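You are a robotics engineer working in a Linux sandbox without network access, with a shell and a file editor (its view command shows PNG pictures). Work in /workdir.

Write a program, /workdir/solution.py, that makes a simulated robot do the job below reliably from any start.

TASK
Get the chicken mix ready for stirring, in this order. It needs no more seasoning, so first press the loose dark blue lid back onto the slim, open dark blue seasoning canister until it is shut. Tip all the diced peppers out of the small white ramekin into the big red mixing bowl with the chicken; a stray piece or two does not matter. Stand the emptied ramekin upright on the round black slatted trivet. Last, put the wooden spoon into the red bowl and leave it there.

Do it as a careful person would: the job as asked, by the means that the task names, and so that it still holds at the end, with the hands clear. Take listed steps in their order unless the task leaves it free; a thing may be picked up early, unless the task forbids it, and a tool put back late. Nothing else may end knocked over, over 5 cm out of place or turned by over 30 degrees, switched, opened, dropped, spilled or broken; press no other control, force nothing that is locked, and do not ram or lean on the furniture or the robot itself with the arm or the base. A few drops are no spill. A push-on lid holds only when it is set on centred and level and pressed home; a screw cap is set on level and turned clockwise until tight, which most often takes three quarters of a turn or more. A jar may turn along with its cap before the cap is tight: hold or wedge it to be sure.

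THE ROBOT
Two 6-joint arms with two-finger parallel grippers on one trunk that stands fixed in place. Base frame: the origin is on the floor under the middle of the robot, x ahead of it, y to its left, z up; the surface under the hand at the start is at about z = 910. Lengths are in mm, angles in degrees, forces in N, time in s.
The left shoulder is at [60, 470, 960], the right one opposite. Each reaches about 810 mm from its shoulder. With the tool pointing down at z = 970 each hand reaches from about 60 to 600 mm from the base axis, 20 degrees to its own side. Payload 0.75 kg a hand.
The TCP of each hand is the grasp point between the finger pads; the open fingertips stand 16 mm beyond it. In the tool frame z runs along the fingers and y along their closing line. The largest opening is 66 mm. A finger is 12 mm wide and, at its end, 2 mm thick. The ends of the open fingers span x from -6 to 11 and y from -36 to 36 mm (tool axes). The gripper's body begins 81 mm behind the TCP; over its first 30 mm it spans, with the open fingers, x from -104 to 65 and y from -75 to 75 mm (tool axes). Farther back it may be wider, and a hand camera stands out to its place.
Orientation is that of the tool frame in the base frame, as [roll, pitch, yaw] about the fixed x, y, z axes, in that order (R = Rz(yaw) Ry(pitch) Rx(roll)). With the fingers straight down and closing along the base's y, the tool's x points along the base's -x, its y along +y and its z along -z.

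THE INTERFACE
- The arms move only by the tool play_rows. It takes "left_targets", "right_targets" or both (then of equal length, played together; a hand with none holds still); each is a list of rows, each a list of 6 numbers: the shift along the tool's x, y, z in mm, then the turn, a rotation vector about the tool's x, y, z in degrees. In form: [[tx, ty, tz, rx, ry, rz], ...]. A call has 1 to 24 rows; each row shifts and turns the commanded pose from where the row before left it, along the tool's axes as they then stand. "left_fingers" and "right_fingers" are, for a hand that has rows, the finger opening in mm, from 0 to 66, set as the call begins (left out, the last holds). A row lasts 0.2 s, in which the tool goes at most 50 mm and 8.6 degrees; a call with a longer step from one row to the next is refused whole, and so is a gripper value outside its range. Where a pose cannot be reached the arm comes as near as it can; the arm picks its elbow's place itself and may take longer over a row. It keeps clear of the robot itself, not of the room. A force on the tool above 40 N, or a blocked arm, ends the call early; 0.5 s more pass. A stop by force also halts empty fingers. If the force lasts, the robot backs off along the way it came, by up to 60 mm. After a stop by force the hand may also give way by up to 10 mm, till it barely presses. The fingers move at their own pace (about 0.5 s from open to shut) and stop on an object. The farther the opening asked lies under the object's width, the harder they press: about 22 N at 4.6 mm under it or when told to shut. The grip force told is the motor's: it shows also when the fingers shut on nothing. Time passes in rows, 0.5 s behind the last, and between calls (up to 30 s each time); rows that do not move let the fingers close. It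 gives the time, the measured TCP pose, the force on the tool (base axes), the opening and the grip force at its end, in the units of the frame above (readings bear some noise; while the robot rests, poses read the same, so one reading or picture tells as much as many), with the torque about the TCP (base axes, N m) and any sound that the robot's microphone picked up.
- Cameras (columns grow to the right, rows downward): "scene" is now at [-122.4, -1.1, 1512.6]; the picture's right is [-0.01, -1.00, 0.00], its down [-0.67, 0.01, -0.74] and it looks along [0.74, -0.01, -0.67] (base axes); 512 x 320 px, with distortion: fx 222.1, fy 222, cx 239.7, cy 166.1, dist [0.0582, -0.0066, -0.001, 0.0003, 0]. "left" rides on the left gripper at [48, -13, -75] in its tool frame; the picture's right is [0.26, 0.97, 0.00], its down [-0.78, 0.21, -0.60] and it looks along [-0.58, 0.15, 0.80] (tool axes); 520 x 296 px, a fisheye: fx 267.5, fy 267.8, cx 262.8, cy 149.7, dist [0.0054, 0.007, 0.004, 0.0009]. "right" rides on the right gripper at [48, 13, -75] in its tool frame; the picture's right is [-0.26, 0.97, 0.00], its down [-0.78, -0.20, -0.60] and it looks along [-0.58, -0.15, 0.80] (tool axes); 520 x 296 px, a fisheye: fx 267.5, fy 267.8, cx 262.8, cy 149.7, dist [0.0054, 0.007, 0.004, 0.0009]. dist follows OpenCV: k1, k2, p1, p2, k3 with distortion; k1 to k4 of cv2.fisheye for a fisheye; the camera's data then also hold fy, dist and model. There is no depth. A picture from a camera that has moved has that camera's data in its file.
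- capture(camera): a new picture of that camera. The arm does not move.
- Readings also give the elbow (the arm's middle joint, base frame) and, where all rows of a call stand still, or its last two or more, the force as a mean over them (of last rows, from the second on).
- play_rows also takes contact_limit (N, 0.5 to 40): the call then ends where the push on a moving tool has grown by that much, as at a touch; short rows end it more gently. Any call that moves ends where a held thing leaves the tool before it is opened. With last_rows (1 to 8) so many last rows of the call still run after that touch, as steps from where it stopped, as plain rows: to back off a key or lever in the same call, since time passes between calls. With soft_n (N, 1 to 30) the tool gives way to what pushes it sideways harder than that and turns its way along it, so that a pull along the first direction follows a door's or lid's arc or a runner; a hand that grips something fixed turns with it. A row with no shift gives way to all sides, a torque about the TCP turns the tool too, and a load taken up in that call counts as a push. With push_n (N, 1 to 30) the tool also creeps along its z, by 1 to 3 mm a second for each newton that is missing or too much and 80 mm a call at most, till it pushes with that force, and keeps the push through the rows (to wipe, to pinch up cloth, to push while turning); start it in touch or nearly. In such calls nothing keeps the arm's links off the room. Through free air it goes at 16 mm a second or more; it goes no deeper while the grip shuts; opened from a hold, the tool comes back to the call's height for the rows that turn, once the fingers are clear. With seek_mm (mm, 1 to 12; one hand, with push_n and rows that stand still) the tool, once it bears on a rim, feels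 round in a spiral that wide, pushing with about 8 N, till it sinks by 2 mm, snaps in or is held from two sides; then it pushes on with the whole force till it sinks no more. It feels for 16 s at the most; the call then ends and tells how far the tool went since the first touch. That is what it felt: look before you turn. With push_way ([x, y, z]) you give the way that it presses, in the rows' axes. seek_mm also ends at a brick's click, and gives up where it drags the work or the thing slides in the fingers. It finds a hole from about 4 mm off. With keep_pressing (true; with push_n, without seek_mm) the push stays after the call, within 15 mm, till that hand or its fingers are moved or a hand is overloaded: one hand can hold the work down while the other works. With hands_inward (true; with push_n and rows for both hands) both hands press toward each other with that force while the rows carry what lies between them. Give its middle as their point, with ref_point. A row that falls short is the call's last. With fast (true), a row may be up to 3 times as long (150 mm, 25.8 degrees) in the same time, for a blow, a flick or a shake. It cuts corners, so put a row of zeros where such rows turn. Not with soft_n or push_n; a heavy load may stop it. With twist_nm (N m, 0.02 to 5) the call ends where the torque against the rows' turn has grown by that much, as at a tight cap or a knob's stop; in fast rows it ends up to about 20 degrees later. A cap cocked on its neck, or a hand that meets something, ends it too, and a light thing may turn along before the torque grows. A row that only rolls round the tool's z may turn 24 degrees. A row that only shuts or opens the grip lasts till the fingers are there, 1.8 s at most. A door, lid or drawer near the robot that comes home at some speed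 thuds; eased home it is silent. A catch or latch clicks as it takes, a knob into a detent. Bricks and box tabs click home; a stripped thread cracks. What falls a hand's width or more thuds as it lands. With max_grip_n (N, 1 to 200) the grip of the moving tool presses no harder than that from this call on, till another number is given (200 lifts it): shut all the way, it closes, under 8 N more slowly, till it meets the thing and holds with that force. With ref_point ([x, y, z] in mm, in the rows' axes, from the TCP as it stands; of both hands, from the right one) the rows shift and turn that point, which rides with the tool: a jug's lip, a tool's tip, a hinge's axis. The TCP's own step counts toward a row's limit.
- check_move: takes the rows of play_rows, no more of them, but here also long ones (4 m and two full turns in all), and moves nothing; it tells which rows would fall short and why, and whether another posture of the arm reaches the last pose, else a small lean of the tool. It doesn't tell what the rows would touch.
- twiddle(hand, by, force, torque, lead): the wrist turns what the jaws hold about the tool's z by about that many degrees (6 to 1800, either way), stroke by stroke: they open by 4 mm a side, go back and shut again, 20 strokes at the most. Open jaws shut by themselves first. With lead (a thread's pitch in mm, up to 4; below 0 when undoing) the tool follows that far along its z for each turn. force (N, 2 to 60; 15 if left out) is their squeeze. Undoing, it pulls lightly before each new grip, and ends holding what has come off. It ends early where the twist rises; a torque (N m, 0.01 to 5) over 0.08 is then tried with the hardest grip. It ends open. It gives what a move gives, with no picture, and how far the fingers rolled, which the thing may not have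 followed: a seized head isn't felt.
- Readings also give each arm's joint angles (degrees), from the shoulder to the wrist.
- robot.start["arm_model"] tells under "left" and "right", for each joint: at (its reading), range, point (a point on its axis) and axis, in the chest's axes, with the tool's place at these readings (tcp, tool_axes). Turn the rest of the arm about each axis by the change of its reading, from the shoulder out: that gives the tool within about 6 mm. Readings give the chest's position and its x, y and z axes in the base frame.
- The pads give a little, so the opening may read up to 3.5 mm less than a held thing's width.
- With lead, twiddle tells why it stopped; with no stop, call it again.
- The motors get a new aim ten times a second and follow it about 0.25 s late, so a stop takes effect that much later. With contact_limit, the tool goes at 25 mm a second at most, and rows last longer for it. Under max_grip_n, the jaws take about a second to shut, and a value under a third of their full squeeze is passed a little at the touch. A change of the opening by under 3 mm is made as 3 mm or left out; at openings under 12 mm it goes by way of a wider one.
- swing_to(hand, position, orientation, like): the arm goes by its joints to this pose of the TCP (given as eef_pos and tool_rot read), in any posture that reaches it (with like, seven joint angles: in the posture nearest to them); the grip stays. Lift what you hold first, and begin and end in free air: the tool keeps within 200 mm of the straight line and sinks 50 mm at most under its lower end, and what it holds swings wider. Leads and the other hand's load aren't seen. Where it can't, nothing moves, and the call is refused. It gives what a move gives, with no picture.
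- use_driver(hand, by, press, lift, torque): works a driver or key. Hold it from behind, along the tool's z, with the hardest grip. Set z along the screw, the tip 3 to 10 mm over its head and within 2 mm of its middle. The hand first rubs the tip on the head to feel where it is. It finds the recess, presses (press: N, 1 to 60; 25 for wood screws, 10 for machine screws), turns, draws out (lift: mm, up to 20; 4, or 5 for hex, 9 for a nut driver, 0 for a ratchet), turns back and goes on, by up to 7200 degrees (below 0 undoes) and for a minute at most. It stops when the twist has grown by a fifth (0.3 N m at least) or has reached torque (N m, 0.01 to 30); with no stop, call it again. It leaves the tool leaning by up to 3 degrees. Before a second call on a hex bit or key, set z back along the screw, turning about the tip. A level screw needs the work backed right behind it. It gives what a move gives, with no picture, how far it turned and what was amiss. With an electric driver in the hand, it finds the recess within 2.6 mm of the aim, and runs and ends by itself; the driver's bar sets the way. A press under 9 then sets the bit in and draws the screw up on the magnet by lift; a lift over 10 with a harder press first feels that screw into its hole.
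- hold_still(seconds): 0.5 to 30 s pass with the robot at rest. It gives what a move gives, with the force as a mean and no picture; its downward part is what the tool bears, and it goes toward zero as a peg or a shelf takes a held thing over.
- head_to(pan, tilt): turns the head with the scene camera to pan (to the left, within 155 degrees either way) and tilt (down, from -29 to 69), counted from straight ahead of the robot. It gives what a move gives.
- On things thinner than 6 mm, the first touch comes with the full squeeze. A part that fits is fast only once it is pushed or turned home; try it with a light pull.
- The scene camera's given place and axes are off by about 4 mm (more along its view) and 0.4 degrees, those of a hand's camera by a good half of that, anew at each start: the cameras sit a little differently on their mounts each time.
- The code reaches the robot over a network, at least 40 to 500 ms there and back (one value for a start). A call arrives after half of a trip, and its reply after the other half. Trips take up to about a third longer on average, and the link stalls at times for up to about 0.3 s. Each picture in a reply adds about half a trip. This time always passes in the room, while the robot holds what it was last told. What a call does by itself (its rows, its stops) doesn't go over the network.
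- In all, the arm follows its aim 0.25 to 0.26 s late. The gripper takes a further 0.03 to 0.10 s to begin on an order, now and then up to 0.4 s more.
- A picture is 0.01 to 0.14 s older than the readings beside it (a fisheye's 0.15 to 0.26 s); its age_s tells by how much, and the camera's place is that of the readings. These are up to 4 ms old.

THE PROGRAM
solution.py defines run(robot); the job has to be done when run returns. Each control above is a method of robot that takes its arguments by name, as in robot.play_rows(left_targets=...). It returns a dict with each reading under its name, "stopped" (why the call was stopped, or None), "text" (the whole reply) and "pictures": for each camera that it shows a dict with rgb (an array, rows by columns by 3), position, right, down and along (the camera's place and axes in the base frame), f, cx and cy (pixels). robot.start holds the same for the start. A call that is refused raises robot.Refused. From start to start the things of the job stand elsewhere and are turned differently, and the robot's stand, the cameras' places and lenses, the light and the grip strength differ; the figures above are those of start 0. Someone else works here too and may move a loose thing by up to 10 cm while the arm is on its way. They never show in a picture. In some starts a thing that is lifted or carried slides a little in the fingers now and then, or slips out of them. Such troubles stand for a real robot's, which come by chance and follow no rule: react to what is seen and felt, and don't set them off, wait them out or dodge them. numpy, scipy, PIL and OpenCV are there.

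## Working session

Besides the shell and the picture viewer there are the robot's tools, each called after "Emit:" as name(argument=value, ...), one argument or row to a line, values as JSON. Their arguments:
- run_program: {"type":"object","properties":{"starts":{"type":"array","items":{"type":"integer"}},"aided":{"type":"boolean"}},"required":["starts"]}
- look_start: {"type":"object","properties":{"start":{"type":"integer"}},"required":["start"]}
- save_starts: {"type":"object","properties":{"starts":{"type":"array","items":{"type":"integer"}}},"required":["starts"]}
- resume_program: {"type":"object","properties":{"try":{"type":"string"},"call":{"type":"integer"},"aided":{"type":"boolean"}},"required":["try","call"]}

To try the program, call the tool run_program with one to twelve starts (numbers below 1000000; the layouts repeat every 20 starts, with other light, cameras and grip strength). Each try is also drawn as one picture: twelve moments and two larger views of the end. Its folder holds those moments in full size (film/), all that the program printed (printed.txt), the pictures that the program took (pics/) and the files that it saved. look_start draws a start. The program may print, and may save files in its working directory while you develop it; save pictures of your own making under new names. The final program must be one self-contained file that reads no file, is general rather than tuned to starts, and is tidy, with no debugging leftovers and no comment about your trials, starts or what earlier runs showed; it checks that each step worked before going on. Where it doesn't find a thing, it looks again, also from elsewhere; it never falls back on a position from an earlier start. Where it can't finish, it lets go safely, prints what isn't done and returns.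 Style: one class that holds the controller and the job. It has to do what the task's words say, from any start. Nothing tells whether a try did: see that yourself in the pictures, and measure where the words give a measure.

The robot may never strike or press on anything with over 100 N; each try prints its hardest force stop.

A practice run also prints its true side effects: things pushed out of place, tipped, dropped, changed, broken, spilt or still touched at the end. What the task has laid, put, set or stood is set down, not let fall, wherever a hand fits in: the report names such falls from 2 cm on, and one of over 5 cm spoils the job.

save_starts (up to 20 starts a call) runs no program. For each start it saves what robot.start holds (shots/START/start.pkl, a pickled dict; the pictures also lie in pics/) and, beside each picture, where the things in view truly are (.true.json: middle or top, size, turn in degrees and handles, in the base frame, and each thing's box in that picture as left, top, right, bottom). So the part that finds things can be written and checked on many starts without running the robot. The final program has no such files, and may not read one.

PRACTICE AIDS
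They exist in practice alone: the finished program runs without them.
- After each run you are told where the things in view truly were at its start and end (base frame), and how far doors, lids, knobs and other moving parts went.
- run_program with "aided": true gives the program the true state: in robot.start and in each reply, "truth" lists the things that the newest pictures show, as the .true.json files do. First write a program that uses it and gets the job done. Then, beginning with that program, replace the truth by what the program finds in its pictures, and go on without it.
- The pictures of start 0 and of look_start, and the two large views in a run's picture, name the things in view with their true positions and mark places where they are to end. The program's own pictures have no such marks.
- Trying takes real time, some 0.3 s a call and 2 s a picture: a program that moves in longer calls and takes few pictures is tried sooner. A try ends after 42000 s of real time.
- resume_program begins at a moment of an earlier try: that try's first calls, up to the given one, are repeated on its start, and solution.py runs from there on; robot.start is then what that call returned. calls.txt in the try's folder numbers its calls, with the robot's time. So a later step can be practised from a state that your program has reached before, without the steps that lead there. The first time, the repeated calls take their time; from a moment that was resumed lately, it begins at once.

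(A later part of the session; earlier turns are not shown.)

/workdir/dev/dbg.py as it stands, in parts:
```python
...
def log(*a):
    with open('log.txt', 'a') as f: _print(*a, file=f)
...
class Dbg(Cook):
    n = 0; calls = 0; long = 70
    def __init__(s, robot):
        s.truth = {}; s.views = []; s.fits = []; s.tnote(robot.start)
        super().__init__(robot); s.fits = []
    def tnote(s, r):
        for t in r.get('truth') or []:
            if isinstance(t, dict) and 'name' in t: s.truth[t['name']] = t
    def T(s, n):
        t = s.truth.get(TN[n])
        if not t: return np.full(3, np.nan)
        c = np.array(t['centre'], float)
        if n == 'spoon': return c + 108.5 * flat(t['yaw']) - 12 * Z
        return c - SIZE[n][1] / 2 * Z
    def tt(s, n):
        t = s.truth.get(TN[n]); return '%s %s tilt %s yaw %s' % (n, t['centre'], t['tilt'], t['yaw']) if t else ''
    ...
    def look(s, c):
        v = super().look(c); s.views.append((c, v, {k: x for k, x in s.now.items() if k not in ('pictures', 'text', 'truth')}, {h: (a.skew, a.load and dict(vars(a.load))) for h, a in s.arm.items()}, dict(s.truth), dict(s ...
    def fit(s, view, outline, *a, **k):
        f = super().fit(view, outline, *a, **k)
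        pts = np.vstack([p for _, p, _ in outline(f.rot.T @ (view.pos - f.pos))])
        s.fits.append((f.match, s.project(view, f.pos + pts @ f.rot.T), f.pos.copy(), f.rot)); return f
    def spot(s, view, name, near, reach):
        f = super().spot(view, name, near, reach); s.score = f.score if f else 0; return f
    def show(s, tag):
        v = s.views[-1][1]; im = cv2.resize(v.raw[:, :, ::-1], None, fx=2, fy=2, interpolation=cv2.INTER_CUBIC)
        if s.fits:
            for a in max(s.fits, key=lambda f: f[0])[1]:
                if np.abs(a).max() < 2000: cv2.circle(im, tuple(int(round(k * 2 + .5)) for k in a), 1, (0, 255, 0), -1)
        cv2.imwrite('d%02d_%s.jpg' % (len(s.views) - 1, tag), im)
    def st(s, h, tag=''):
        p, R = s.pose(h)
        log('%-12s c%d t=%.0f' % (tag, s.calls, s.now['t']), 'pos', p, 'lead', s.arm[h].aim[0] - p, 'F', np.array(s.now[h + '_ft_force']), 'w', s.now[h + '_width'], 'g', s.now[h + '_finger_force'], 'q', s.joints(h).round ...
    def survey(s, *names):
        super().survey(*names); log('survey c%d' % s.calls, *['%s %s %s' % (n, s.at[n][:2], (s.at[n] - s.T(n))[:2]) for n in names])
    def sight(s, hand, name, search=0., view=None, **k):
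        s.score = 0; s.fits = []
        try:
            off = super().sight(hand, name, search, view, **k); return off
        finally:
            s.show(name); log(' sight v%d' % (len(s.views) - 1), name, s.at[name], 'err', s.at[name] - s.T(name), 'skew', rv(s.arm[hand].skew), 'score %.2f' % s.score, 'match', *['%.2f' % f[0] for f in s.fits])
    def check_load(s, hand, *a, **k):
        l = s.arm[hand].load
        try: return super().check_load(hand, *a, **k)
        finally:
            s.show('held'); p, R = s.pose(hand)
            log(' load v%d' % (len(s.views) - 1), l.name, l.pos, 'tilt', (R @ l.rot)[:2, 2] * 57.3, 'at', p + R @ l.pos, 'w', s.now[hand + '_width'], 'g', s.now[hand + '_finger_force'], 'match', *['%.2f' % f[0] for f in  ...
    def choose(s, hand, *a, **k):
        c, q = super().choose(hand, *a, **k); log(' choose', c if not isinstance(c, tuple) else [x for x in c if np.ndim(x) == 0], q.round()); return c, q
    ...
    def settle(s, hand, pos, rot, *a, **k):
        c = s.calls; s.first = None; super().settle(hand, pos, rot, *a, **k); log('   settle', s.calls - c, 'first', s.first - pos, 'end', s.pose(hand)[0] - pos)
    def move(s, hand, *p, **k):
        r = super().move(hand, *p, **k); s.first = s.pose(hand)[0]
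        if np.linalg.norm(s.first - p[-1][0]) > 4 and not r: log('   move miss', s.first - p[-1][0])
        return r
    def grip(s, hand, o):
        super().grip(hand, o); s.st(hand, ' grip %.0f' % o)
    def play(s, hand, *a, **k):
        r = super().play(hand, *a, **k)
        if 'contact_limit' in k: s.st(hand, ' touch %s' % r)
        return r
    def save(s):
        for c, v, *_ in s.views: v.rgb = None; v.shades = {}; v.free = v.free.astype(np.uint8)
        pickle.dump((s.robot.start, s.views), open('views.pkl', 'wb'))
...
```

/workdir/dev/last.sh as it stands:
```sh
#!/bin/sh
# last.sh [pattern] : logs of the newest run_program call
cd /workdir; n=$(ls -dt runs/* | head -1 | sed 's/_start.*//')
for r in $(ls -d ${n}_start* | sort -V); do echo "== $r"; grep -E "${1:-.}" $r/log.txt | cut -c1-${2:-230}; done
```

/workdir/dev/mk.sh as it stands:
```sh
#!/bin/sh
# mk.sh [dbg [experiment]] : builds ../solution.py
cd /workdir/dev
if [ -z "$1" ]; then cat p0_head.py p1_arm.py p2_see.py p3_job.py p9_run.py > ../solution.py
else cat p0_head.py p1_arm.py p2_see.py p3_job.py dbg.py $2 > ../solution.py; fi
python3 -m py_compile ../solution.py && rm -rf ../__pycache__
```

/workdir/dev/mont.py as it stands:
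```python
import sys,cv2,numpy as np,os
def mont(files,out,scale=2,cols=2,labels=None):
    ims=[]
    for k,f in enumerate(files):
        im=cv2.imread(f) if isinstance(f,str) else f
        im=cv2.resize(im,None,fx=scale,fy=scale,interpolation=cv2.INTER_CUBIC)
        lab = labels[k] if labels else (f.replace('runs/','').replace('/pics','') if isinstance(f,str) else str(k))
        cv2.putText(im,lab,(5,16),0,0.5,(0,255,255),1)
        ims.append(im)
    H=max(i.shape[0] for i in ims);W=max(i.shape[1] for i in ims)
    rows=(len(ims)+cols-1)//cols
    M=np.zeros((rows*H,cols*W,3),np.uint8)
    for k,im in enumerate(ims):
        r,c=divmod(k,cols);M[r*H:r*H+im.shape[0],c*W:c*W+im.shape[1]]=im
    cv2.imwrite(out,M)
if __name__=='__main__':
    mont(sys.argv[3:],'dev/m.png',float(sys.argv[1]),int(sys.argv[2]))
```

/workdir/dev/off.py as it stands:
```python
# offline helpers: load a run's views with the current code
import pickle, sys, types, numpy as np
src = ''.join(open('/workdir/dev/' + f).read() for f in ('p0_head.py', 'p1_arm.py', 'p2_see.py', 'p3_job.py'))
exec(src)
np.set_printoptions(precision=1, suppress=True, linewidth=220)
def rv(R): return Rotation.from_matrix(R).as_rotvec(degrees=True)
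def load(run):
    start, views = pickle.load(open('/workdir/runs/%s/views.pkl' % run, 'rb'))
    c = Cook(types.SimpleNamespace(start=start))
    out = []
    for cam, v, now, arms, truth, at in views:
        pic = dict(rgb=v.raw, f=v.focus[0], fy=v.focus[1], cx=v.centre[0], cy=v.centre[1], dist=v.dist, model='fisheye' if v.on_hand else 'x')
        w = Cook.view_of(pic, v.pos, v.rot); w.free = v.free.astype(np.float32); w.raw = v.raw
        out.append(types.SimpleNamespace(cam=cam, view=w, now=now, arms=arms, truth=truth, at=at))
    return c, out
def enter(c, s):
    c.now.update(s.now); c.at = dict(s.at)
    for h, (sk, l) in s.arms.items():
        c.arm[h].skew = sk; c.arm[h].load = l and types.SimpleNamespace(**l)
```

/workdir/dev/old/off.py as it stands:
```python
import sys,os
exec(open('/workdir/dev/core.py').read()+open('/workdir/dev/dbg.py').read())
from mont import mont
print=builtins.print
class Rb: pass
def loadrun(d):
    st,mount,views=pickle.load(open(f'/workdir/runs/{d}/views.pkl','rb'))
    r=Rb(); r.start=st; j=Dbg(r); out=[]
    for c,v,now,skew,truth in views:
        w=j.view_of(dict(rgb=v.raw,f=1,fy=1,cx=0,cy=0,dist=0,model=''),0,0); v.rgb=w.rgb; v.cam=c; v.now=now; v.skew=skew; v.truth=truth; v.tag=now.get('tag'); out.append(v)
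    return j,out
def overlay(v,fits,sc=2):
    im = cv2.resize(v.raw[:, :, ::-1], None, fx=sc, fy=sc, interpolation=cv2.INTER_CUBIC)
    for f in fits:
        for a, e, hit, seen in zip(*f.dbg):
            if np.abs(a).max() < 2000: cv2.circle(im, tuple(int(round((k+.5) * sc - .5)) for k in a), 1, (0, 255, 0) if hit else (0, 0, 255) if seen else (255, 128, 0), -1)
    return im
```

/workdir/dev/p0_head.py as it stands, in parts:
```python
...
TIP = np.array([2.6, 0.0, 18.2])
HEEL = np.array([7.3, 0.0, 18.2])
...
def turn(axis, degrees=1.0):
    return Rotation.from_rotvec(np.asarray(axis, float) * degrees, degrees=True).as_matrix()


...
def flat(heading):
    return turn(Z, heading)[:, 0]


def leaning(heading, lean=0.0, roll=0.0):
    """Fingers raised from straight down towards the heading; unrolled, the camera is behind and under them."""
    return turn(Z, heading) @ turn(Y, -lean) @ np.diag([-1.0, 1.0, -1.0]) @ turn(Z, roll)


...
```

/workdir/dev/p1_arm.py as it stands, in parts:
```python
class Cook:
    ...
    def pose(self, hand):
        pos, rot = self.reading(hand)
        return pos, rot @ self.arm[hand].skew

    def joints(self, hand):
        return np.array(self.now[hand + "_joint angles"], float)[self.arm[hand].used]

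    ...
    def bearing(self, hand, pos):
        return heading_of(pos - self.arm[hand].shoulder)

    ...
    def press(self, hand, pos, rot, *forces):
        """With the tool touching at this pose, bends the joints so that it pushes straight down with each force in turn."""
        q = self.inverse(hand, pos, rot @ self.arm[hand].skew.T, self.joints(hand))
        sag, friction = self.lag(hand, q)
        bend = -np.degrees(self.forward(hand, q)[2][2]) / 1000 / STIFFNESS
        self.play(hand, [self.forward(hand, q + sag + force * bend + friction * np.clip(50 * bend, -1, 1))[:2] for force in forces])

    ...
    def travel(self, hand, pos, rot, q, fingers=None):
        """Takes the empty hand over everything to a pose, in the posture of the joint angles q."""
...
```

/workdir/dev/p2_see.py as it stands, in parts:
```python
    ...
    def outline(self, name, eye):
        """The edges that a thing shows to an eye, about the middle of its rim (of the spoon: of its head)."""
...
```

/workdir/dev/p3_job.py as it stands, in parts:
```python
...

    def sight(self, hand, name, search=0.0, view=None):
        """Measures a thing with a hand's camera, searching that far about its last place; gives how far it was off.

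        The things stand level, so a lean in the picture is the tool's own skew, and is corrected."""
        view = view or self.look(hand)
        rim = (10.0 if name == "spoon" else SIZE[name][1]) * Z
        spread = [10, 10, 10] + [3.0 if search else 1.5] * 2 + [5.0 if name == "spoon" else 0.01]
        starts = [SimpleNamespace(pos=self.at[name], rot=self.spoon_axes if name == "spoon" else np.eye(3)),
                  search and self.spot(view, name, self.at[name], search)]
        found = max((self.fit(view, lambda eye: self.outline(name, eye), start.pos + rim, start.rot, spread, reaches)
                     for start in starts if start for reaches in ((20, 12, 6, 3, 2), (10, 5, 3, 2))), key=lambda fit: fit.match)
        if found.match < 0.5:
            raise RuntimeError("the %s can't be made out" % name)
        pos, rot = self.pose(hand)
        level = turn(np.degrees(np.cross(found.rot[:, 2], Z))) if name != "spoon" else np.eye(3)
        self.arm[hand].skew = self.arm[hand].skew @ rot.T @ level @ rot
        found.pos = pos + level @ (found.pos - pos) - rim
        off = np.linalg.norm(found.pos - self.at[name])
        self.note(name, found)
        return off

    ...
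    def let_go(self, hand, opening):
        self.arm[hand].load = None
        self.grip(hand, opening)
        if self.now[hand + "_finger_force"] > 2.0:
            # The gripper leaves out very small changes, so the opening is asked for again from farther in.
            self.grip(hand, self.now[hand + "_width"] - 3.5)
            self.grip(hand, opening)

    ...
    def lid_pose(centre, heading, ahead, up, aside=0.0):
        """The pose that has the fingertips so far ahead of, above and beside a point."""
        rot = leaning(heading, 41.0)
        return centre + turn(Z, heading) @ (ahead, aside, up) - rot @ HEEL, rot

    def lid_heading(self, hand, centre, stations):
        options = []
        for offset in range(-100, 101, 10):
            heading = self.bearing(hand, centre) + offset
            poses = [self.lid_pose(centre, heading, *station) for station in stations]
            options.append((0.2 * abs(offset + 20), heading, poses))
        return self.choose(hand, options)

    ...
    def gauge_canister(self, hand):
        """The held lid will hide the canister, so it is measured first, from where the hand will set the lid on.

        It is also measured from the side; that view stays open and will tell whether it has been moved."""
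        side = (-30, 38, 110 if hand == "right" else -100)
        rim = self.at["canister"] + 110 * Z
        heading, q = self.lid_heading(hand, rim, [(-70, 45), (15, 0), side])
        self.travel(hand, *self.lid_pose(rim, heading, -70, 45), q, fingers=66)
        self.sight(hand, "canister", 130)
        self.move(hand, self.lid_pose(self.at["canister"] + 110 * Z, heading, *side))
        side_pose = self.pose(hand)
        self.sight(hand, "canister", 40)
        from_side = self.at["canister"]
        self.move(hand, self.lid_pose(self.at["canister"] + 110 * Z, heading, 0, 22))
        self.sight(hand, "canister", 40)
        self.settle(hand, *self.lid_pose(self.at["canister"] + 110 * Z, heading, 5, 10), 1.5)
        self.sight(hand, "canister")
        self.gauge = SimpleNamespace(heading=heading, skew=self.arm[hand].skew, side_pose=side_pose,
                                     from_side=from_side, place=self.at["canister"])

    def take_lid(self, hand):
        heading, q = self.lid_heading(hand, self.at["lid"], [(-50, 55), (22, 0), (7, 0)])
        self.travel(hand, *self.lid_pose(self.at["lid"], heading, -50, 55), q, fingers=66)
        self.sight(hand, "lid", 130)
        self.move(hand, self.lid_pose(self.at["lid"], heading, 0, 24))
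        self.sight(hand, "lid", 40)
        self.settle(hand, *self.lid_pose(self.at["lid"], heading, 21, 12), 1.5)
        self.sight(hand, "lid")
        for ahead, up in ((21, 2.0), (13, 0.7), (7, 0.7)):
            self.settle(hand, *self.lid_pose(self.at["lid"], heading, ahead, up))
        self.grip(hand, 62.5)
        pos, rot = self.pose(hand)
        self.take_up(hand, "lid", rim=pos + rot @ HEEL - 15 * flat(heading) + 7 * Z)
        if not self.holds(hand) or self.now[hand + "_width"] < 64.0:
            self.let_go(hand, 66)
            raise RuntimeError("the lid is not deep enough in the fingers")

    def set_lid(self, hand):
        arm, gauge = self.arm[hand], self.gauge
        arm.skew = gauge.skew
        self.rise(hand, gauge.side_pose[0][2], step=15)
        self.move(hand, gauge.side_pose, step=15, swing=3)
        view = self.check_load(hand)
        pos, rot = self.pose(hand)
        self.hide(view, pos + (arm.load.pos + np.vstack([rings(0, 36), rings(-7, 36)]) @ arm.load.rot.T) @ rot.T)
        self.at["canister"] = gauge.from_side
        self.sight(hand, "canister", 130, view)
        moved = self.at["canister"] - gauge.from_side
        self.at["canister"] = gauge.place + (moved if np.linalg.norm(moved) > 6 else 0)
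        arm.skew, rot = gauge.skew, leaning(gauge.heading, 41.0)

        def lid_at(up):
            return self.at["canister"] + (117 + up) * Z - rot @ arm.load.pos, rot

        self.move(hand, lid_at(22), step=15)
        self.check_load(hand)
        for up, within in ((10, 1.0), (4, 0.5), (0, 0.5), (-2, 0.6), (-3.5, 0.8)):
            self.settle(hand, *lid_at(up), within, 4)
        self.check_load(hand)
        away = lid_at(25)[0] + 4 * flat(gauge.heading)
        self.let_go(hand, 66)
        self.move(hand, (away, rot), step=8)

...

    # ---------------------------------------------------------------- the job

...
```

Emit:
run_program(
  starts=[0],
  aided=true,
)

```text
start 0: the program ran to its end; ended at 13 s after 9 calls; force stops 1, the hardest at 40 N; side effects: none; picture: runs/020_start0/film.png
truly, at the start (base frame, mm): seasoning canister middle [400.0, -280.0, 965.0], turned -90.0 degrees; ramekin middle [360.0, 190.0, 939.0], turned -90.0 degrees; mixing bowl middle [400.0, -50.0, 966.0], turned -90.0 degrees; trivet middle [340.0, 360.0, 919.0], turned -90.0 degrees; wooden spoon middle [537.0, -345.0, 922.0], turned -89.0 degrees; canister lid middle [340.0, -380.0, 914.0], turned -90.0 degrees; spoon rest middle [537.0, -335.0, 917.0], turned -89.0 degrees; top worktop unit drawer middle [458.0, 370.0, 780.0], slid to 0.0 (shut 0.0, open 475.0)
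truly, at the end (base frame, mm): seasoning canister middle [400.0, -280.0, 965.0], turned -90.0 degrees; ramekin middle [360.0, 190.0, 939.0], turned -90.0 degrees; mixing bowl middle [400.0, -50.0, 966.0], turned -90.0 degrees; trivet middle [340.0, 360.0, 919.0], turned -90.0 degrees; wooden spoon middle [537.0, -345.0, 922.0], turned -89.0 degrees; canister lid middle [340.0, -380.0, 914.0], turned -90.0 degrees; spoon rest middle [537.0, -335.0, 917.0], turned -89.0 degrees; chip bowl middle [580.0, -750.0, 953.0], turned -90.0 degrees; right pan cupboard door middle [259.0, -503.0, 511.0], turned to 0.0 degrees (shut 0.0, open 108.0); top worktop unit drawer middle [458.0, 370.0, 780.0], slid to 0.0 (shut 0.0, open 475.0)
truly, parts that move: top worktop unit drawer slides from 0 (shut) to 475 (open) mm: 0 at the start, 0 to 0 on the way, 0 at the end; right pan cupboard door turns from 0 (shut) to 108 (open) degrees: 0 at the start, 0 to 0 on the way, 0 at the end
```

```bash
/workdir/dev/last.sh 'RES|Error|STOP' 120
```

```text
== runs/020_start0
RES free     c4 t=5 pos [ 331.3 -489.6  936.1] lead [-1.  -1.3 -2.7] F [2.7 1.4 8. ] w 0.0 g 14.9 q [ -4 -11 127   0  64
RES touch    c5 t=7 pos [ 329.6 -489.7  926. ] lead [ 0.7 -0.9 -2.6] F [ 1.8  1.5 12.8] w 0.0 g 15.5 q [ -4 -10 128   0 
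RES 5        c6 t=8 pos [ 329.6 -489.8  925.9] lead [-2.1 -0.  -3.4] F [ 0.9 -2.  10.6] w 0.0 g 15.5 q [ -4 -10 128   0 
RES 10       c7 t=10 pos [ 329.6 -489.9  925.8] lead [-4.3  0.2 -6.2] F [ 4.4 -0.4 16.6] w 0.0 g 15.1 q [ -4 -10 128   0
RES 20       c8 t=11 pos [ 329.6 -490.   925.7] lead [ -8.8   0.7 -11.7] F [ 6.6  1.6 26.7] w 0.0 g 15.0 q [ -4 -10 128 
   STOP 9 play_rows stopped in row 2 (right hand): the force on the tool passed its limit 
(h, p, rot, f - 2, f); s.st(h, 'RES %d' % f)
    raise RuntimeError(stopped)
RuntimeError: stopped in row 2 (right hand): the force on the tool passed its limit at 40 N (the readings are from after
```

```bash
cd /workdir; python3 dev/mont.py 0.7 2 runs/017_start15/d{09,10,11,12}*.jpg
```

```text
(no output)
```

View /workdir/dev/m.png

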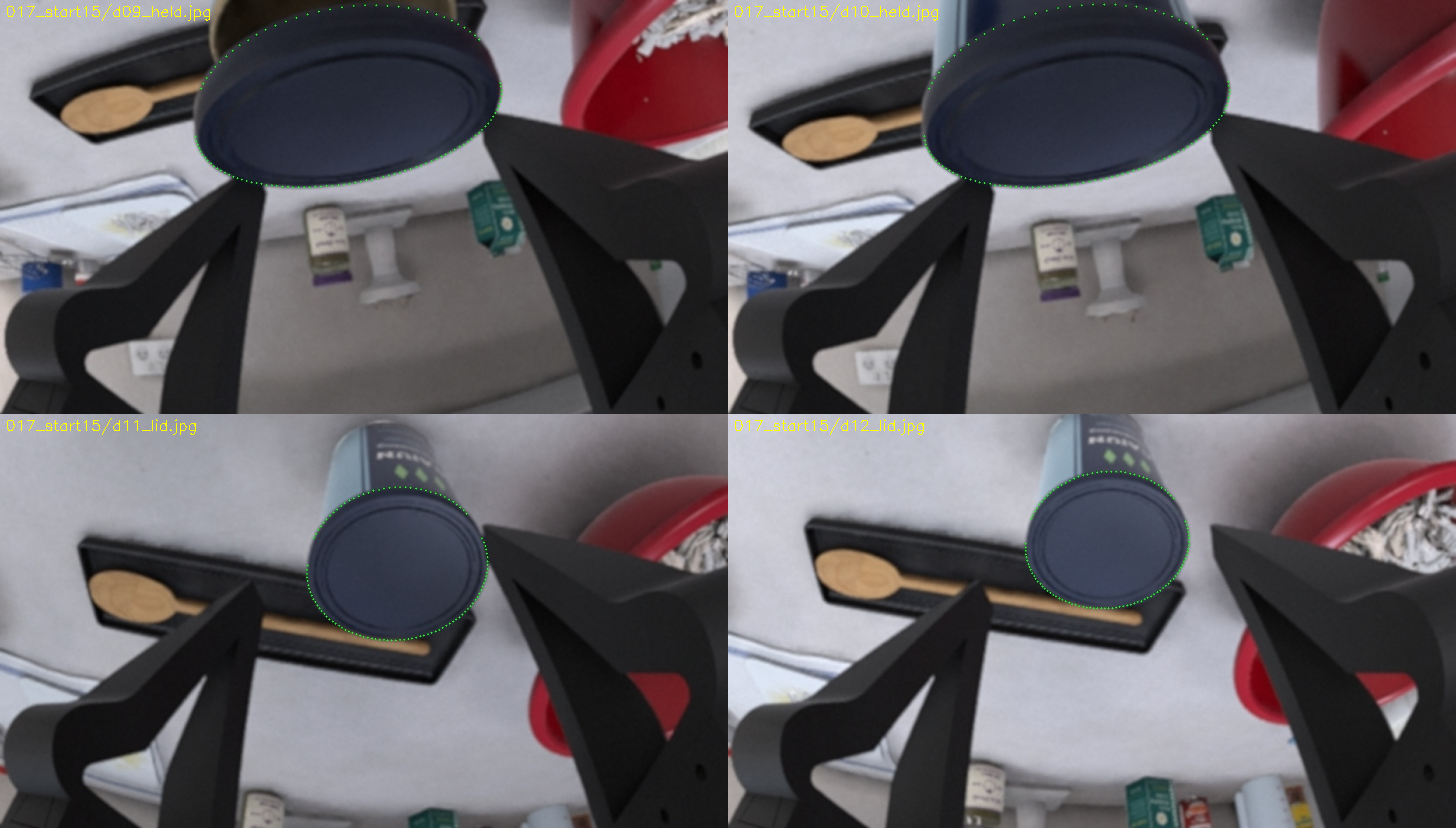

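```bash
cd /workdir/dev; python3 - <<'EOF'
s=open('p3_job.py').read()
a=s.index('        self.settle(hand, *self.lid_pose(self.at["lid"], heading, 21, 12), 1.5)'); b=s.index('        self.grip(hand, 62.5)')
s=s[:a]+'''        self.settle(hand, *self.lid_pose(self.at["lid"], heading, 8, 12), 1.5, 1)
        self.sight(hand, "lid")
        self.settle(hand, *self.lid_pose(self.at["lid"], heading, 23, 4), 1.5, 1)
        self.settle(hand, *self.lid_pose(self.at["lid"], heading, 22, 0.5), 0.8, 2)
        self.move(hand, self.lid_pose(self.at["lid"], heading, 11, 0.5), step=4)
'''+s[b:]
a=s.index('        for up, within in ((10, 1.0)'); b=s.index('    # ---------------------------------------------------------------- the job')
s=s[:a]+'''        for up, within, tries in ((9, 0.6, 3), (5, 0.5, 3), (1, 0.6, 2), (-2, 1.0, 0)):
            self.settle(hand, *lid_at(up), within, tries, step=2)
        self.check_load(hand)
        pos = self.pose(hand)[0]
        self.let_go(hand, 66)
        ahead = flat(gauge.heading)
        self.move(hand, (pos + 4 * ahead, rot), (pos + 6 * ahead + 12 * Z, rot), step=4)
        self.move(hand, (pos - 25 * ahead + 22 * Z, rot))

    def press_lid(self, hand):
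        top = self.at["lid"] = self.at["canister"] + 106.5 * Z
        heading = self.bearing(hand, top)

        def tips_at(lean, back, up):
            rot = leaning(heading, lean)
            return self.at["lid"] + (7 + up) * Z - back * flat(heading) - rot @ TIP, rot

        lean, _ = self.choose(hand, [(abs(lean - 15), lean, [tips_at(lean, 10, 20), tips_at(lean, 0, 0)]) for lean in range(15, 45, 5)], self.joints(hand))
        self.move(hand, tips_at(lean, 10, 20))
        self.sight(hand, "lid", 30, least=0.35)
        self.settle(hand, *tips_at(lean, 0, 10), 1.2, 2, fingers=0, rest=2)
        self.move(hand, tips_at(lean, 0, -1), step=3)
        snapped = False
        try:
            for force in (10, 18, 24, 28):
                if not snapped:
                    self.press(hand, *tips_at(lean, 0, -1), *np.linspace(force - 8, force, 6))
                    snapped = "snap" in self.now["text"]
        except RuntimeError:
            snapped = "snap" in self.now["text"]
        self.move(hand, tips_at(lean, 0, 20), step=5)
        self.move(hand, tips_at(lean, 10, 20), fingers=66, rest=1)
        self.sight(hand, "lid", least=0.35)
        if not snapped:
            raise RuntimeError("the lid has not snapped home")

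'''+s[b:]
s=s.replace("def sight(self, hand, name, search=0.0, view=None):","def sight(self, hand, name, search=0.0, view=None, least=0.5):").replace("        if found.match < 0.5:\n            raise RuntimeError(\"the %s can't","        if found.match < least:\n            raise RuntimeError(\"the %s can't")
s=s.replace('''self.settle(hand, *self.lid_pose(self.at["canister"] + 110 * Z, heading, 5, 10), 1.5)''','''self.settle(hand, *self.lid_pose(self.at["canister"] + 110 * Z, heading, 5, 12), 1.5, 1)''')
open('p3_job.py','w').write(s)
s=open('dbg.py').read()
a=s.index('    def play(s'); b=s.index('    def save(s')
s=s[:a]+'''    def press(s, hand, pos, rot, *f):
        super().press(hand, pos, rot, *f); s.st(hand, ' press %d' % f[-1])
'''+s[b:]
s=s.replace("log('   settle', s.calls - c,","s.quiet or log('   settle', s.calls - c,").replace("long = 70","long = 90; quiet = True")
open('dbg.py','w').write(s)
EOF
cat > e1.py <<'EOF'
class E(Dbg):
    def set_lid(s, h):
        y = round(s.T('canister')[1]); x = round(s.T('canister')[0])
        off = {(400, -280): (3, 0), (400, -180): (0, 3), (400, -230): (0, -5), (450, -280): (-5, 0), (450, -330): (-2, -2)}[x, y]
        s.gauge.place = s.gauge.place + turn(Z, s.gauge.heading) @ (*off, 0); log('RES off', off)
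        super().set_lid(h); s.look(h); s.show('after'); log('RES', s.tt('lid'), s.tt('canister'))
EXP = E
EOF
./mk.sh dbg e1.py
```

```text
(no output)
```

Emit:
run_program(
  starts=[0,2,5,16,17],
  aided=true,
)

```text
start 0: the program ran to its end; ended at 34 s after 28 calls; force stops 0; side effects: none; picture: runs/021_start0/film.png
truly, at the start (base frame, mm): seasoning canister middle [400.0, -280.0, 965.0], turned -90.0 degrees; ramekin middle [360.0, 190.0, 939.0], turned -90.0 degrees; mixing bowl middle [400.0, -50.0, 966.0], turned -90.0 degrees; trivet middle [340.0, 360.0, 919.0], turned -90.0 degrees; wooden spoon middle [537.0, -345.0, 922.0], turned -89.0 degrees; canister lid middle [340.0, -380.0, 914.0], turned -90.0 degrees; spoon rest middle [537.0, -335.0, 917.0], turned -89.0 degrees; top worktop unit drawer middle [458.0, 370.0, 780.0], slid to 0.0 (shut 0.0, open 475.0)
truly, at the end (base frame, mm): seasoning canister middle [400.0, -280.0, 965.0], turned -90.0 degrees; ramekin middle [360.0, 190.0, 939.0], turned -90.0 degrees; mixing bowl middle [400.0, -50.0, 966.0], turned -90.0 degrees; trivet middle [340.0, 360.0, 919.0], turned -90.0 degrees; wooden spoon middle [537.0, -345.0, 922.0], turned -89.0 degrees; canister lid middle [344.0, -377.0, 914.0], turned -89.0 degrees; spoon rest middle [537.0, -335.0, 917.0], turned -89.0 degrees; top worktop unit drawer middle [458.0, 370.0, 780.0], slid to 0.0 (shut 0.0, open 475.0); chip bowl middle [580.0, -750.0, 953.0], turned -90.0 degrees
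truly, parts that move: top worktop unit drawer slides from 0 (shut) to 475 (open) mm: 0 at the start, 0 to 0 on the way, 0 at the end

start 2: the program ran to its end; ended at 35 s after 30 calls; force stops 0; side effects: seasoning can/cap is still touched; picture: runs/021_start2/film.png
truly, at the start (base frame, mm): seasoning canister middle [400.0, -180.0, 965.0], turned -90.0 degrees; ramekin middle [360.0, 290.0, 939.0], turned -90.0 degrees; mixing bowl middle [400.0, 50.0, 966.0], turned -90.0 degrees; trivet middle [340.0, 460.0, 919.0], turned -90.0 degrees; wooden spoon middle [537.0, -245.0, 922.0], turned -89.0 degrees; canister lid middle [340.0, -280.0, 914.0], turned -90.0 degrees; chip bowl middle [580.0, -650.0, 953.0], turned -90.0 degrees; top worktop unit drawer middle [458.0, 470.0, 780.0], slid to 0.0 (shut 0.0, open 475.0); spoon rest middle [537.0, -235.0, 917.0], turned -89.0 degrees
truly, at the end (base frame, mm): seasoning canister middle [400.0, -180.0, 965.0], turned -90.0 degrees; ramekin middle [360.0, 290.0, 939.0], turned -90.0 degrees; mixing bowl middle [400.0, 50.0, 966.0], turned -90.0 degrees; trivet middle [340.0, 460.0, 919.0], turned -90.0 degrees; wooden spoon middle [537.0, -245.0, 922.0], turned -89.0 degrees; canister lid middle [344.0, -274.0, 914.0], turned -88.0 degrees; spoon rest middle [537.0, -235.0, 917.0], turned -89.0 degrees; top worktop unit drawer middle [458.0, 470.0, 780.0], slid to 0.0 (shut 0.0, open 475.0); chip bowl middle [580.0, -650.0, 953.0], turned -90.0 degrees
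truly, parts that move: top worktop unit drawer slides from 0 (shut) to 475 (open) mm: 0 at the start, 0 to 0 on the way, 0 at the end

start 5: the program ran to its end; ended at 7 s after 6 calls; force stops 0; side effects: none; picture: runs/021_start5/film.png
truly, at the start (base frame, mm): seasoning canister middle [400.0, -230.0, 965.0], turned -90.0 degrees; ramekin middle [360.0, 240.0, 939.0], turned -90.0 degrees; mixing bowl middle [400.0, 0.0, 966.0], turned -90.0 degrees; trivet middle [340.0, 410.0, 919.0], turned -90.0 degrees; wooden spoon middle [537.0, -295.0, 922.0], turned -89.0 degrees; canister lid middle [340.0, -330.0, 914.0], turned -90.0 degrees; spoon rest middle [537.0, -285.0, 917.0], turned -89.0 degrees; top worktop unit drawer middle [458.0, 420.0, 780.0], slid to 0.0 (shut 0.0, open 475.0); chip bowl middle [580.0, -700.0, 953.0], turned -90.0 degrees
truly, at the end (base frame, mm): seasoning canister middle [400.0, -230.0, 965.0], turned -90.0 degrees; ramekin middle [360.0, 240.0, 939.0], turned -90.0 degrees; mixing bowl middle [400.0, 0.0, 966.0], turned -90.0 degrees; trivet middle [340.0, 410.0, 919.0], turned -90.0 degrees; wooden spoon middle [537.0, -295.0, 922.0], turned -89.0 degrees; canister lid middle [340.0, -330.0, 914.0], turned -90.0 degrees; spoon rest middle [537.0, -285.0, 917.0], turned -89.0 degrees; top worktop unit drawer middle [458.0, 420.0, 780.0], slid to 0.0 (shut 0.0, open 475.0); cheese bowl middle [600.0, 160.0, 946.0], turned -90.0 degrees
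truly, parts that move: top worktop unit drawer slides from 0 (shut) to 475 (open) mm: 0 at the start, 0 to 0 on the way, 0 at the end

start 16: the program ran to its end; ended at 26 s after 26 calls; force stops 0; side effects: none; picture: runs/021_start16/film.png
truly, at the start (base frame, mm): seasoning canister middle [450.0, -280.0, 965.0], turned -90.0 degrees; ramekin middle [410.0, 190.0, 939.0], turned -90.0 degrees; mixing bowl middle [450.0, -50.0, 966.0], turned -90.0 degrees; trivet middle [390.0, 360.0, 919.0], turned -90.0 degrees; wooden spoon middle [587.0, -345.0, 922.0], turned -89.0 degrees; canister lid middle [390.0, -380.0, 914.0], turned -90.0 degrees; spoon rest middle [587.0, -335.0, 917.0], turned -89.0 degrees; top worktop unit drawer middle [508.0, 370.0, 780.0], slid to 0.0 (shut 0.0, open 475.0)
truly, at the end (base frame, mm): seasoning canister middle [450.0, -280.0, 965.0], turned -90.0 degrees; ramekin middle [410.0, 190.0, 939.0], turned -90.0 degrees; mixing bowl middle [450.0, -50.0, 966.0], turned -90.0 degrees; trivet middle [390.0, 360.0, 919.0], turned -90.0 degrees; wooden spoon middle [587.0, -345.0, 922.0], turned -89.0 degrees; canister lid middle [344.0, -433.0, 914.0], turned -13.0 degrees; spoon rest middle [587.0, -335.0, 917.0], turned -89.0 degrees; top worktop unit drawer middle [508.0, 370.0, 780.0], slid to 0.0 (shut 0.0, open 475.0)
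truly, parts that move: top worktop unit drawer slides from 0 (shut) to 475 (open) mm: 0 at the start, 0 to 0 on the way, 0 at the end; right pan cupboard door turns from 0 (shut) to 108 (open) degrees: 0 at the start, 0 to 0 on the way, 0 at the end

start 17: the program ran to its end; ended at 45 s after 44 calls; force stops 0; side effects: none; picture: runs/021_start17/film.png
truly, at the start (base frame, mm): seasoning canister middle [450.0, -330.0, 965.0], turned -90.0 degrees; ramekin middle [410.0, 140.0, 939.0], turned -90.0 degrees; mixing bowl middle [450.0, -100.0, 966.0], turned -90.0 degrees; trivet middle [390.0, 310.0, 919.0], turned -90.0 degrees; wooden spoon middle [587.0, -395.0, 922.0], turned -89.0 degrees; canister lid middle [390.0, -430.0, 914.0], turned -90.0 degrees; spoon rest middle [587.0, -385.0, 917.0], turned -89.0 degrees
truly, at the end (base frame, mm): seasoning canister middle [450.0, -330.0, 965.0], turned -90.0 degrees; ramekin middle [410.0, 140.0, 939.0], turned -90.0 degrees; mixing bowl middle [450.0, -100.0, 966.0], turned -90.0 degrees; trivet middle [390.0, 310.0, 919.0], turned -90.0 degrees; wooden spoon middle [587.0, -395.0, 922.0], turned -89.0 degrees; canister lid middle [441.0, -331.0, 1022.0], turned -76.0 degrees; spoon rest middle [587.0, -385.0, 917.0], turned -89.0 degrees
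truly, parts that move: right pan cupboard door turns from 0 (shut) to 108 (open) degrees: 0 at the start, 0 to 0 on the way, 0 at the end
```

```bash
/workdir/dev/last.sh 'RES|Error:|STOP|press |TEXT|load|END|grip 62' 175
```

```text
== runs/021_start0
 grip 62     c27 t=31 pos [ 341.7 -379.5  932.6] lead [-1.  -0.8 -0.1] F [9.1 6.6 1.4] w 63.8 g 2.1 q [ 37 -21 148 -56  36  93]
RuntimeError: the lid is not deep enough in the fingers
END t=34 calls 28 lid [344.0, -377.0, 914.0] tilt 0 yaw -89.0 canister [400.0, -280.0, 965.0] tilt 0 yaw -90.0 ramekin [360.0, 190.0, 939.0] tilt 0 yaw -90.0 bowl [400.0, -50.
== runs/021_start2
 grip 62     c27 t=29 pos [ 347.8 -273.6  936.6] lead [-1.5 -1.5  2.4] F [7.4 5.6 1.2] w 63.7 g 2.7 q [ 47 -13 141 -59  26  81]
RuntimeError: the lid is not deep enough in the fingers
END t=35 calls 30 lid [344.0, -274.0, 914.0] tilt 0 yaw -88.0 canister [400.0, -180.0, 965.0] tilt 0 yaw -90.0 ramekin [360.0, 290.0, 939.0] tilt 0 yaw -90.0 bowl [400.0, 50.0
== runs/021_start5
RuntimeError: the canister can't be made out
END t=6 calls 6 lid [340.0, -330.0, 914.0] tilt 0 yaw -90.0 canister [400.0, -230.0, 965.0] tilt 0 yaw -90.0 ramekin [360.0, 240.0, 939.0] tilt 0 yaw -90.0 bowl [400.0, 0.0, 9
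== runs/021_start16
 grip 62     c24 t=21 pos [ 389.6 -367.5  930.7] lead [ 0.2 -0.6  7.9] F [9.9 4.1 0.5] w 64.2 g 12.4 q [ 30 -13 142 -60  26  86]
RES off (-5, 0)
   STOP 26 play_rows stopped in row 4 (right hand): the held thing left the tool; the commanded pose is now the
   TEXT 26 ['heard: thud']
    super().set_lid(h); s.look(h); s.show('after'); log('RES', s.tt('lid'), s.tt('canister'))
RuntimeError: stopped in row 4 (right hand): the held thing left the tool; the commanded pose is now the measured one
END t=26 calls 26 lid [344.0, -433.0, 914.0] tilt 0 yaw -13.0 canister [450.0, -280.0, 965.0] tilt 0 yaw -90.0 ramekin [410.0, 190.0, 939.0] tilt 0 yaw -90.0 bowl [450.0, -50.
== runs/021_start17
 grip 62     c23 t=20 pos [ 400.5 -429.1  932.2] lead [1.4 0.7 7.5] F [7.1 0.3 0. ] w 65.0 g 17.8 q [ 23 -12 141 -62  33  84]
RES off (-2, -2)
 load v8 lid [14.3 -0.2  2.8] tilt [-0.3  0.1] at [ 408.3 -215.4 1062.6] w 65.0 g 17.9 match 0.75 0.77 | true lid [403.0, -217.0, 1055.0] tilt 2 yaw -76.0 [ 450. -330.  910.]
 load v9 lid [13.9  0.2  2.8] tilt [0.3 0.4] at [ 446.4 -327.7 1057.6] w 65.0 g 17.4 match 0.80 0.80 | true lid [442.0, -329.0, 1051.0] tilt 1 yaw -76.0 [ 450. -330.  910.]
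 load v10 lid [14.4  0.1  2.4] tilt [0.  0.2] at [ 445.5 -328.9 1032.7] w 65.0 g 18.0 match 0.79 0.79 | true lid [441.0, -330.0, 1026.0] tilt 1 yaw -76.0 [ 450. -330.  910.]
RES lid [441.0, -331.0, 1022.0] tilt 9 yaw -76.0 canister [450.0, -330.0, 965.0] tilt 0 yaw -90.0
RuntimeError: the lid can't be made out
END t=45 calls 44 lid [441.0, -331.0, 1022.0] tilt 9 yaw -76.0 canister [450.0, -330.0, 965.0] tilt 0 yaw -90.0 ramekin [410.0, 140.0, 939.0] tilt 0 yaw -90.0 bowl [450.0, -10
```

```bash
/workdir/dev/last.sh 'sight' 150; cd /workdir;  python3 dev/mont.py 0.5 3 runs/021_start0/d0{4,7}*.jpg runs/021_start5/d02* runs/021_start17/d0{3,4,8_c}*
```

```text
== runs/021_start0
 sight v1 canister [ 397.3 -278.3  910.9] err [-2.7  1.7  0.9] skew [ 1.6 -0.7 -1.4] score 0.78 match 0.99 0.99 0.99 0.99
 sight v2 canister [ 396.5 -280.5  909.8] err [-3.5 -0.5 -0.2] skew [ 1.7 -1.  -1.5] score 0.71 match 0.88 0.88 0.88 0.88
 sight v3 canister [ 397.4 -278.7  910.3] err [-2.6  1.3  0.3] skew [ 1.6 -0.6 -1.4] score 0.92 match 0.95 0.95 0.95 0.95
 sight v4 canister [ 397.5 -279.1  910.4] err [-2.5  0.9  0.4] skew [ 1.7 -0.4 -1.4] score 0.00 match 0.97 0.97
 sight v5 lid [ 335.8 -379.7  905.7] err [-4.2  0.3 -4.8] skew [ 1.4 -0.5 -1.2] score 0.97 match 1.00 1.00 1.00 1.00
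 sight v6 lid [ 335.7 -379.8  908. ] err [-4.3  0.2 -2.5] skew [ 1.5 -0.2 -1.3] score 0.93 match 1.00 1.00 1.00 1.00
 sight v7 lid [ 336.4 -379.8  907.8] err [-3.6  0.2 -2.7] skew [ 1.5 -0.2 -1.3] score 0.00 match 0.95 0.95
== runs/021_start2
 sight v1 canister [ 401.5 -177.6  912.2] err [1.5 2.4 2.2] skew [-1.1  0.3  0.9] score 0.78 match 0.93 0.93 0.94 0.94
 sight v2 canister [ 403.6 -177.7  913.6] err [3.6 2.3 3.6] skew [-0.6  0.3  0.5] score 0.67 match 0.92 0.92 0.91 0.91
 sight v3 canister [ 400.9 -178.3  912.1] err [0.9 1.7 2.1] skew [-1.  -0.   0.9] score 0.93 match 0.95 0.95 0.95 0.95
 sight v4 canister [ 400.9 -178.1  912. ] err [0.9 1.9 2. ] skew [-1.2  0.2  1. ] score 0.00 match 0.97 0.97
 sight v5 lid [ 341.4 -276.3  911.1] err [1.4 3.7 0.6] skew [-1.   1.6  0.9] score 0.93 match 1.00 1.00 1.00 1.00
 sight v6 lid [ 341.1 -277.   911.7] err [1.1 3.  1.2] skew [-1.1  1.4  0.9] score 0.89 match 1.00 1.00 1.00 1.00
 sight v7 lid [ 341.9 -276.8  911.6] err [1.9 3.2 1.1] skew [-1.   1.4  0.9] score 0.00 match 0.98 0.99
== runs/021_start5
 sight v1 canister [ 370.6 -232.   908.9] err [-29.4  -2.   -1.1] skew [-0.9 -1.3  0.8] score 0.80 match 0.01 0.00 0.47 0.51
 sight v2 canister [ 370.6 -232.   908.9] err [-29.4  -2.   -1.1] skew [-0.9 -1.3  0.8] score 0.62 match 0.33 0.05 0.47 0.40
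    self.sight(hand, "canister", 40)
  File "solution.py", line 770, in sight
    off = super().sight(hand, name, search, view, **k); return off
  File "solution.py", line 549, in sight
== runs/021_start16
 sight v1 canister [ 447.1 -270.   914.4] err [-2.9 10.   4.4] skew [ 0.7  2.3 -0.6] score 0.73 match 0.92 0.09 0.92 0.92
 sight v2 canister [ 447.1 -266.5  914.8] err [-2.9 13.5  4.8] skew [ 1.4  2.1 -1.2] score 0.80 match 0.82 0.82 0.82 0.82
 sight v3 canister [ 446.3 -271.9  915.7] err [-3.7  8.1  5.7] skew [ 0.9  2.1 -0.8] score 0.91 match 0.95 0.95 0.96 0.96
 sight v4 canister [ 446.  -269.9  915.3] err [-4.  10.1  5.3] skew [ 0.9  2.2 -0.7] score 0.00 match 0.88 0.88
 sight v5 lid [ 385.7 -368.4  910.8] err [-4.3 11.6  0.3] skew [ 1.2  2.7 -1. ] score 0.96 match 0.62 0.60 1.00 1.00
 sight v6 lid [ 386.6 -366.9  910.7] err [-3.4 13.1  0.2] skew [ 1.3  1.9 -1.2] score 0.89 match 1.00 1.00 1.00 1.00
 sight v7 lid [ 385.1 -368.1  911.3] err [-4.9 11.9  0.8] skew [ 1.4  1.7 -1.3] score 0.00 match 0.88 0.88
== runs/021_start17
 sight v1 canister [ 453.9 -323.9  909.1] err [ 3.9  6.1 -0.9] skew [-4.9  1.5  4.3] score 0.72 match 0.95 0.95 0.94 0.94
 sight v2 canister [ 465.5 -320.   914.2] err [15.5 10.   4.2] skew [-4.9  1.8  4.2] score 0.77 match 0.87 0.41 0.87 0.87
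 sight v3 canister [ 455.2 -329.4  912.9] err [5.2 0.6 2.9] skew [-5.1  0.9  4.5] score 0.90 match 0.61 0.06 0.92 0.92
 sight v4 canister [ 452.9 -328.   913.5] err [2.9 2.  3.5] skew [-5.   0.6  4.4] score 0.00 match 0.91 0.91
 sight v5 lid [ 396.3 -423.3  907.1] err [ 6.3  6.7 -3.4] skew [-4.9  2.7  4.1] score 0.90 match 1.00 1.00 1.00 1.00
 sight v6 lid [ 400.  -426.1  911.4] err [10.   3.9  0.9] skew [-5.1  2.3  4.3] score 0.84 match 1.00 1.00 1.00 1.00
 sight v7 lid [ 397.6 -427.8  912.7] err [7.6 2.2 2.2] skew [-4.9  2.   4.2] score 0.00 match 0.93 0.93
 sight v8 canister [ 460.9 -318.6  919.1] err [10.9 11.4  9.1] skew [-3.8  1.3  3.3] score 0.85 match 0.89 0.88 0.80 0.80
 sight v12 lid [ 446.3 -328.5 1024.9] err [5.3 2.5 6.4] skew [-5.   0.6  4.4] score 0.00 match 0.29 0.20
    self.sight(hand, "lid", 30, least=0.35)
  File "solution.py", line 770, in sight
    off = super().sight(hand, name, search, view, **k); return off
  File "solution.py", line 549, in sight
```

View /workdir/dev/m.png

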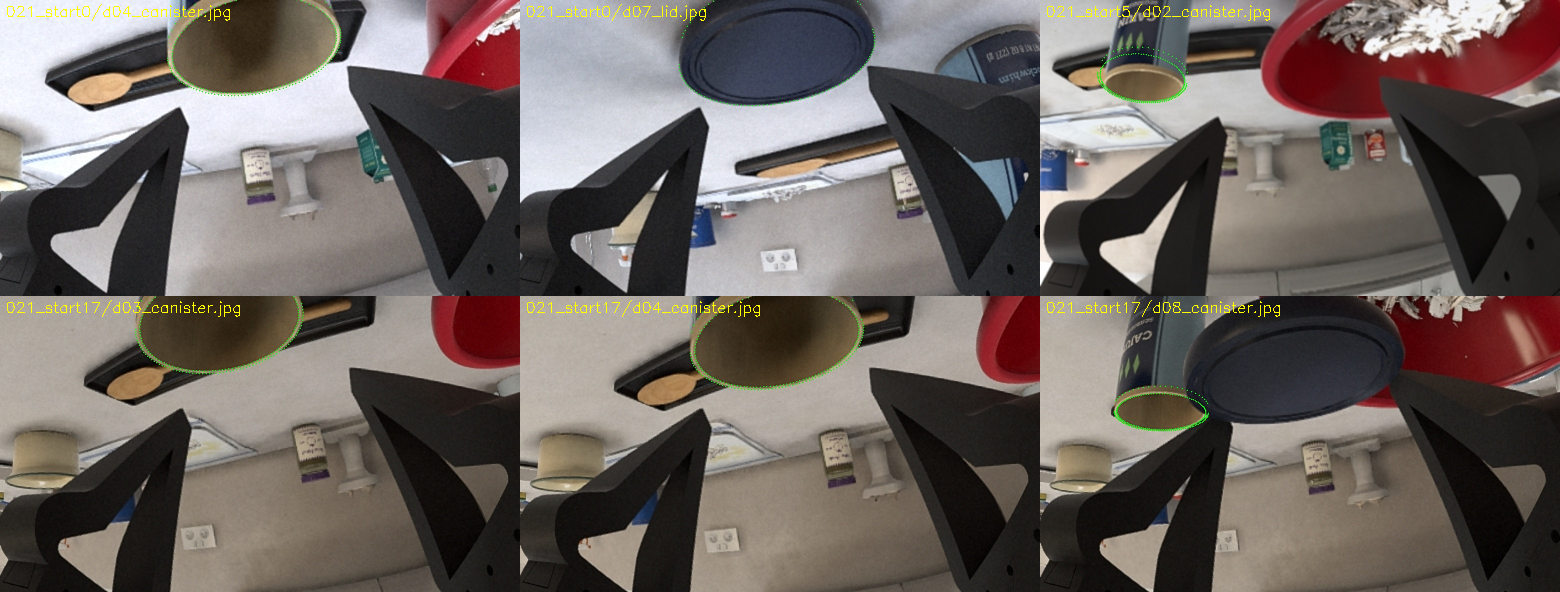

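```bash
cd /workdir/dev; cat > e1.py <<'EOF'
class E(Dbg):
    def rel(s, h, hd):
        v = s.look(h); pos, rot = s.pose(h)
        f = max((s.fit(v, lambda e: s.outline('lid', e), s.at['lid'] + 7 * Z - k * flat(hd), np.eye(3), [8, 8, 3, .5, .5, .01], (10, 5, 3, 2)) for k in (0, 5)), key=lambda f: f.match)
        return '%s m%.1f z%.1f Fz%.0f' % (turn(Z, -hd) @ (f.pos - pos - rot @ HEEL), f.match, (pos + rot @ HEEL - s.at['lid'])[2], s.now[h + '_ft_force'][2])
    def run(s):
        s.survey('lid', 'canister', 'bowl'); h = 'right'
        hd, q = s.lid_heading(h, s.at['lid'], [(-50, 55), (22, 0), (7, 0)])
        s.travel(h, *s.lid_pose(s.at['lid'], hd, -50, 55), q, fingers=66)
        s.sight(h, 'lid', 130); home = s.at['lid'].copy()
        for a1, u1 in VARS:
            s.move(h, s.lid_pose(s.at['lid'], hd, 0, 24)); s.sight(h, 'lid', 60)
            s.settle(h, *s.lid_pose(s.at['lid'], hd, 8, 12), 1.5, 1); s.sight(h, 'lid'); home[2] = s.at['lid'][2]
            s.settle(h, *s.lid_pose(s.at['lid'], hd, 23, 4), 1.5, 1)
            s.settle(h, *s.lid_pose(s.at['lid'], hd, 22, .5), .8, 2); r1 = s.rel(h, hd)
            s.move(h, s.lid_pose(s.at['lid'], hd, a1, u1), step=4); r2 = s.rel(h, hd)
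            s.grip(h, 62.5); r3 = s.rel(h, hd); w1 = s.now[h + '_width'], s.now[h + '_finger_force']
            pos, rot = s.pose(h)
            try:
                s.move(h, (pos + 12 * Z, rot), (pos + 12 * Z + (home - s.at['lid']) + 4 * flat(hd), rot), step=6); res = 'up %s %s' % (s.now[h + '_width'], s.now[h + '_finger_force'])
                s.move(h, (pos + 1.5 * Z + (home - s.at['lid']) + 4 * flat(hd), rot), step=4); s.at['lid'] = home.copy()
            except RuntimeError as e: res = 'LOST'
            s.let_go(h, 66); pos, rot = s.pose(h)
            s.move(h, (pos + 5 * flat(hd), rot), (pos + 15 * Z + 7 * flat(hd), rot), step=5)
            log('RES', a1, u1, r1, '|', r2, '|', r3, w1, res)
VARS = [(11, .5), (14, .5), (13, -2.5)] * 2
EXP = E
EOF
./mk.sh dbg e1.py; cat > t_s5.py <<'EOF'
exec(open('off.py').read())
c,V=load('021_start5'); s=V[1]; enter(c,s); v=s.view; print(c.at['canister'])
f=c.spot(v,'canister',c.at['canister'],130); print(f.pos,f.score)
rim=f.pos+110*Z
for k in (.85,1,1.15,1.3):
  for rr in ((20,12,6,3,2),(10,5,3,2)):
    g=c.fit(v,lambda e:c.outline('canister',e),v.pos+k*(rim-v.pos),np.eye(3),[10,10,10,3,3,.01],rr); print(k,g.pos,g.rot[:2,2]*57.3,'%.2f'%g.match)
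EOF
python3 t_s5.py
```

```text
[ 414.9 -233.1  910. ]
[ 360.  -237.1  910.6] 0.8041962
0.85 [ 345.8 -236.5 1031.3] [-1.8 -1.7] 0.32
0.85 [ 339.6 -238.5 1036.5] [0.8 1.1] 0.29
1 [ 367.6 -233.5 1019.6] [2.4 2.4] 0.45
1 [ 368.8 -233.7 1018.6] [1.7 1.9] 0.48
1.15 [ 391.3 -234.8 1006.2] [ 5.5 -4.4] 0.96
1.15 [ 383.2 -234.1 1010. ] [ 2.8 -1.4] 0.54
1.3 [ 391.5 -234.8 1006.1] [ 5.4 -4.4] 0.96
1.3 [ 391.5 -234.8 1006.1] [ 5.4 -4.4] 0.96
```

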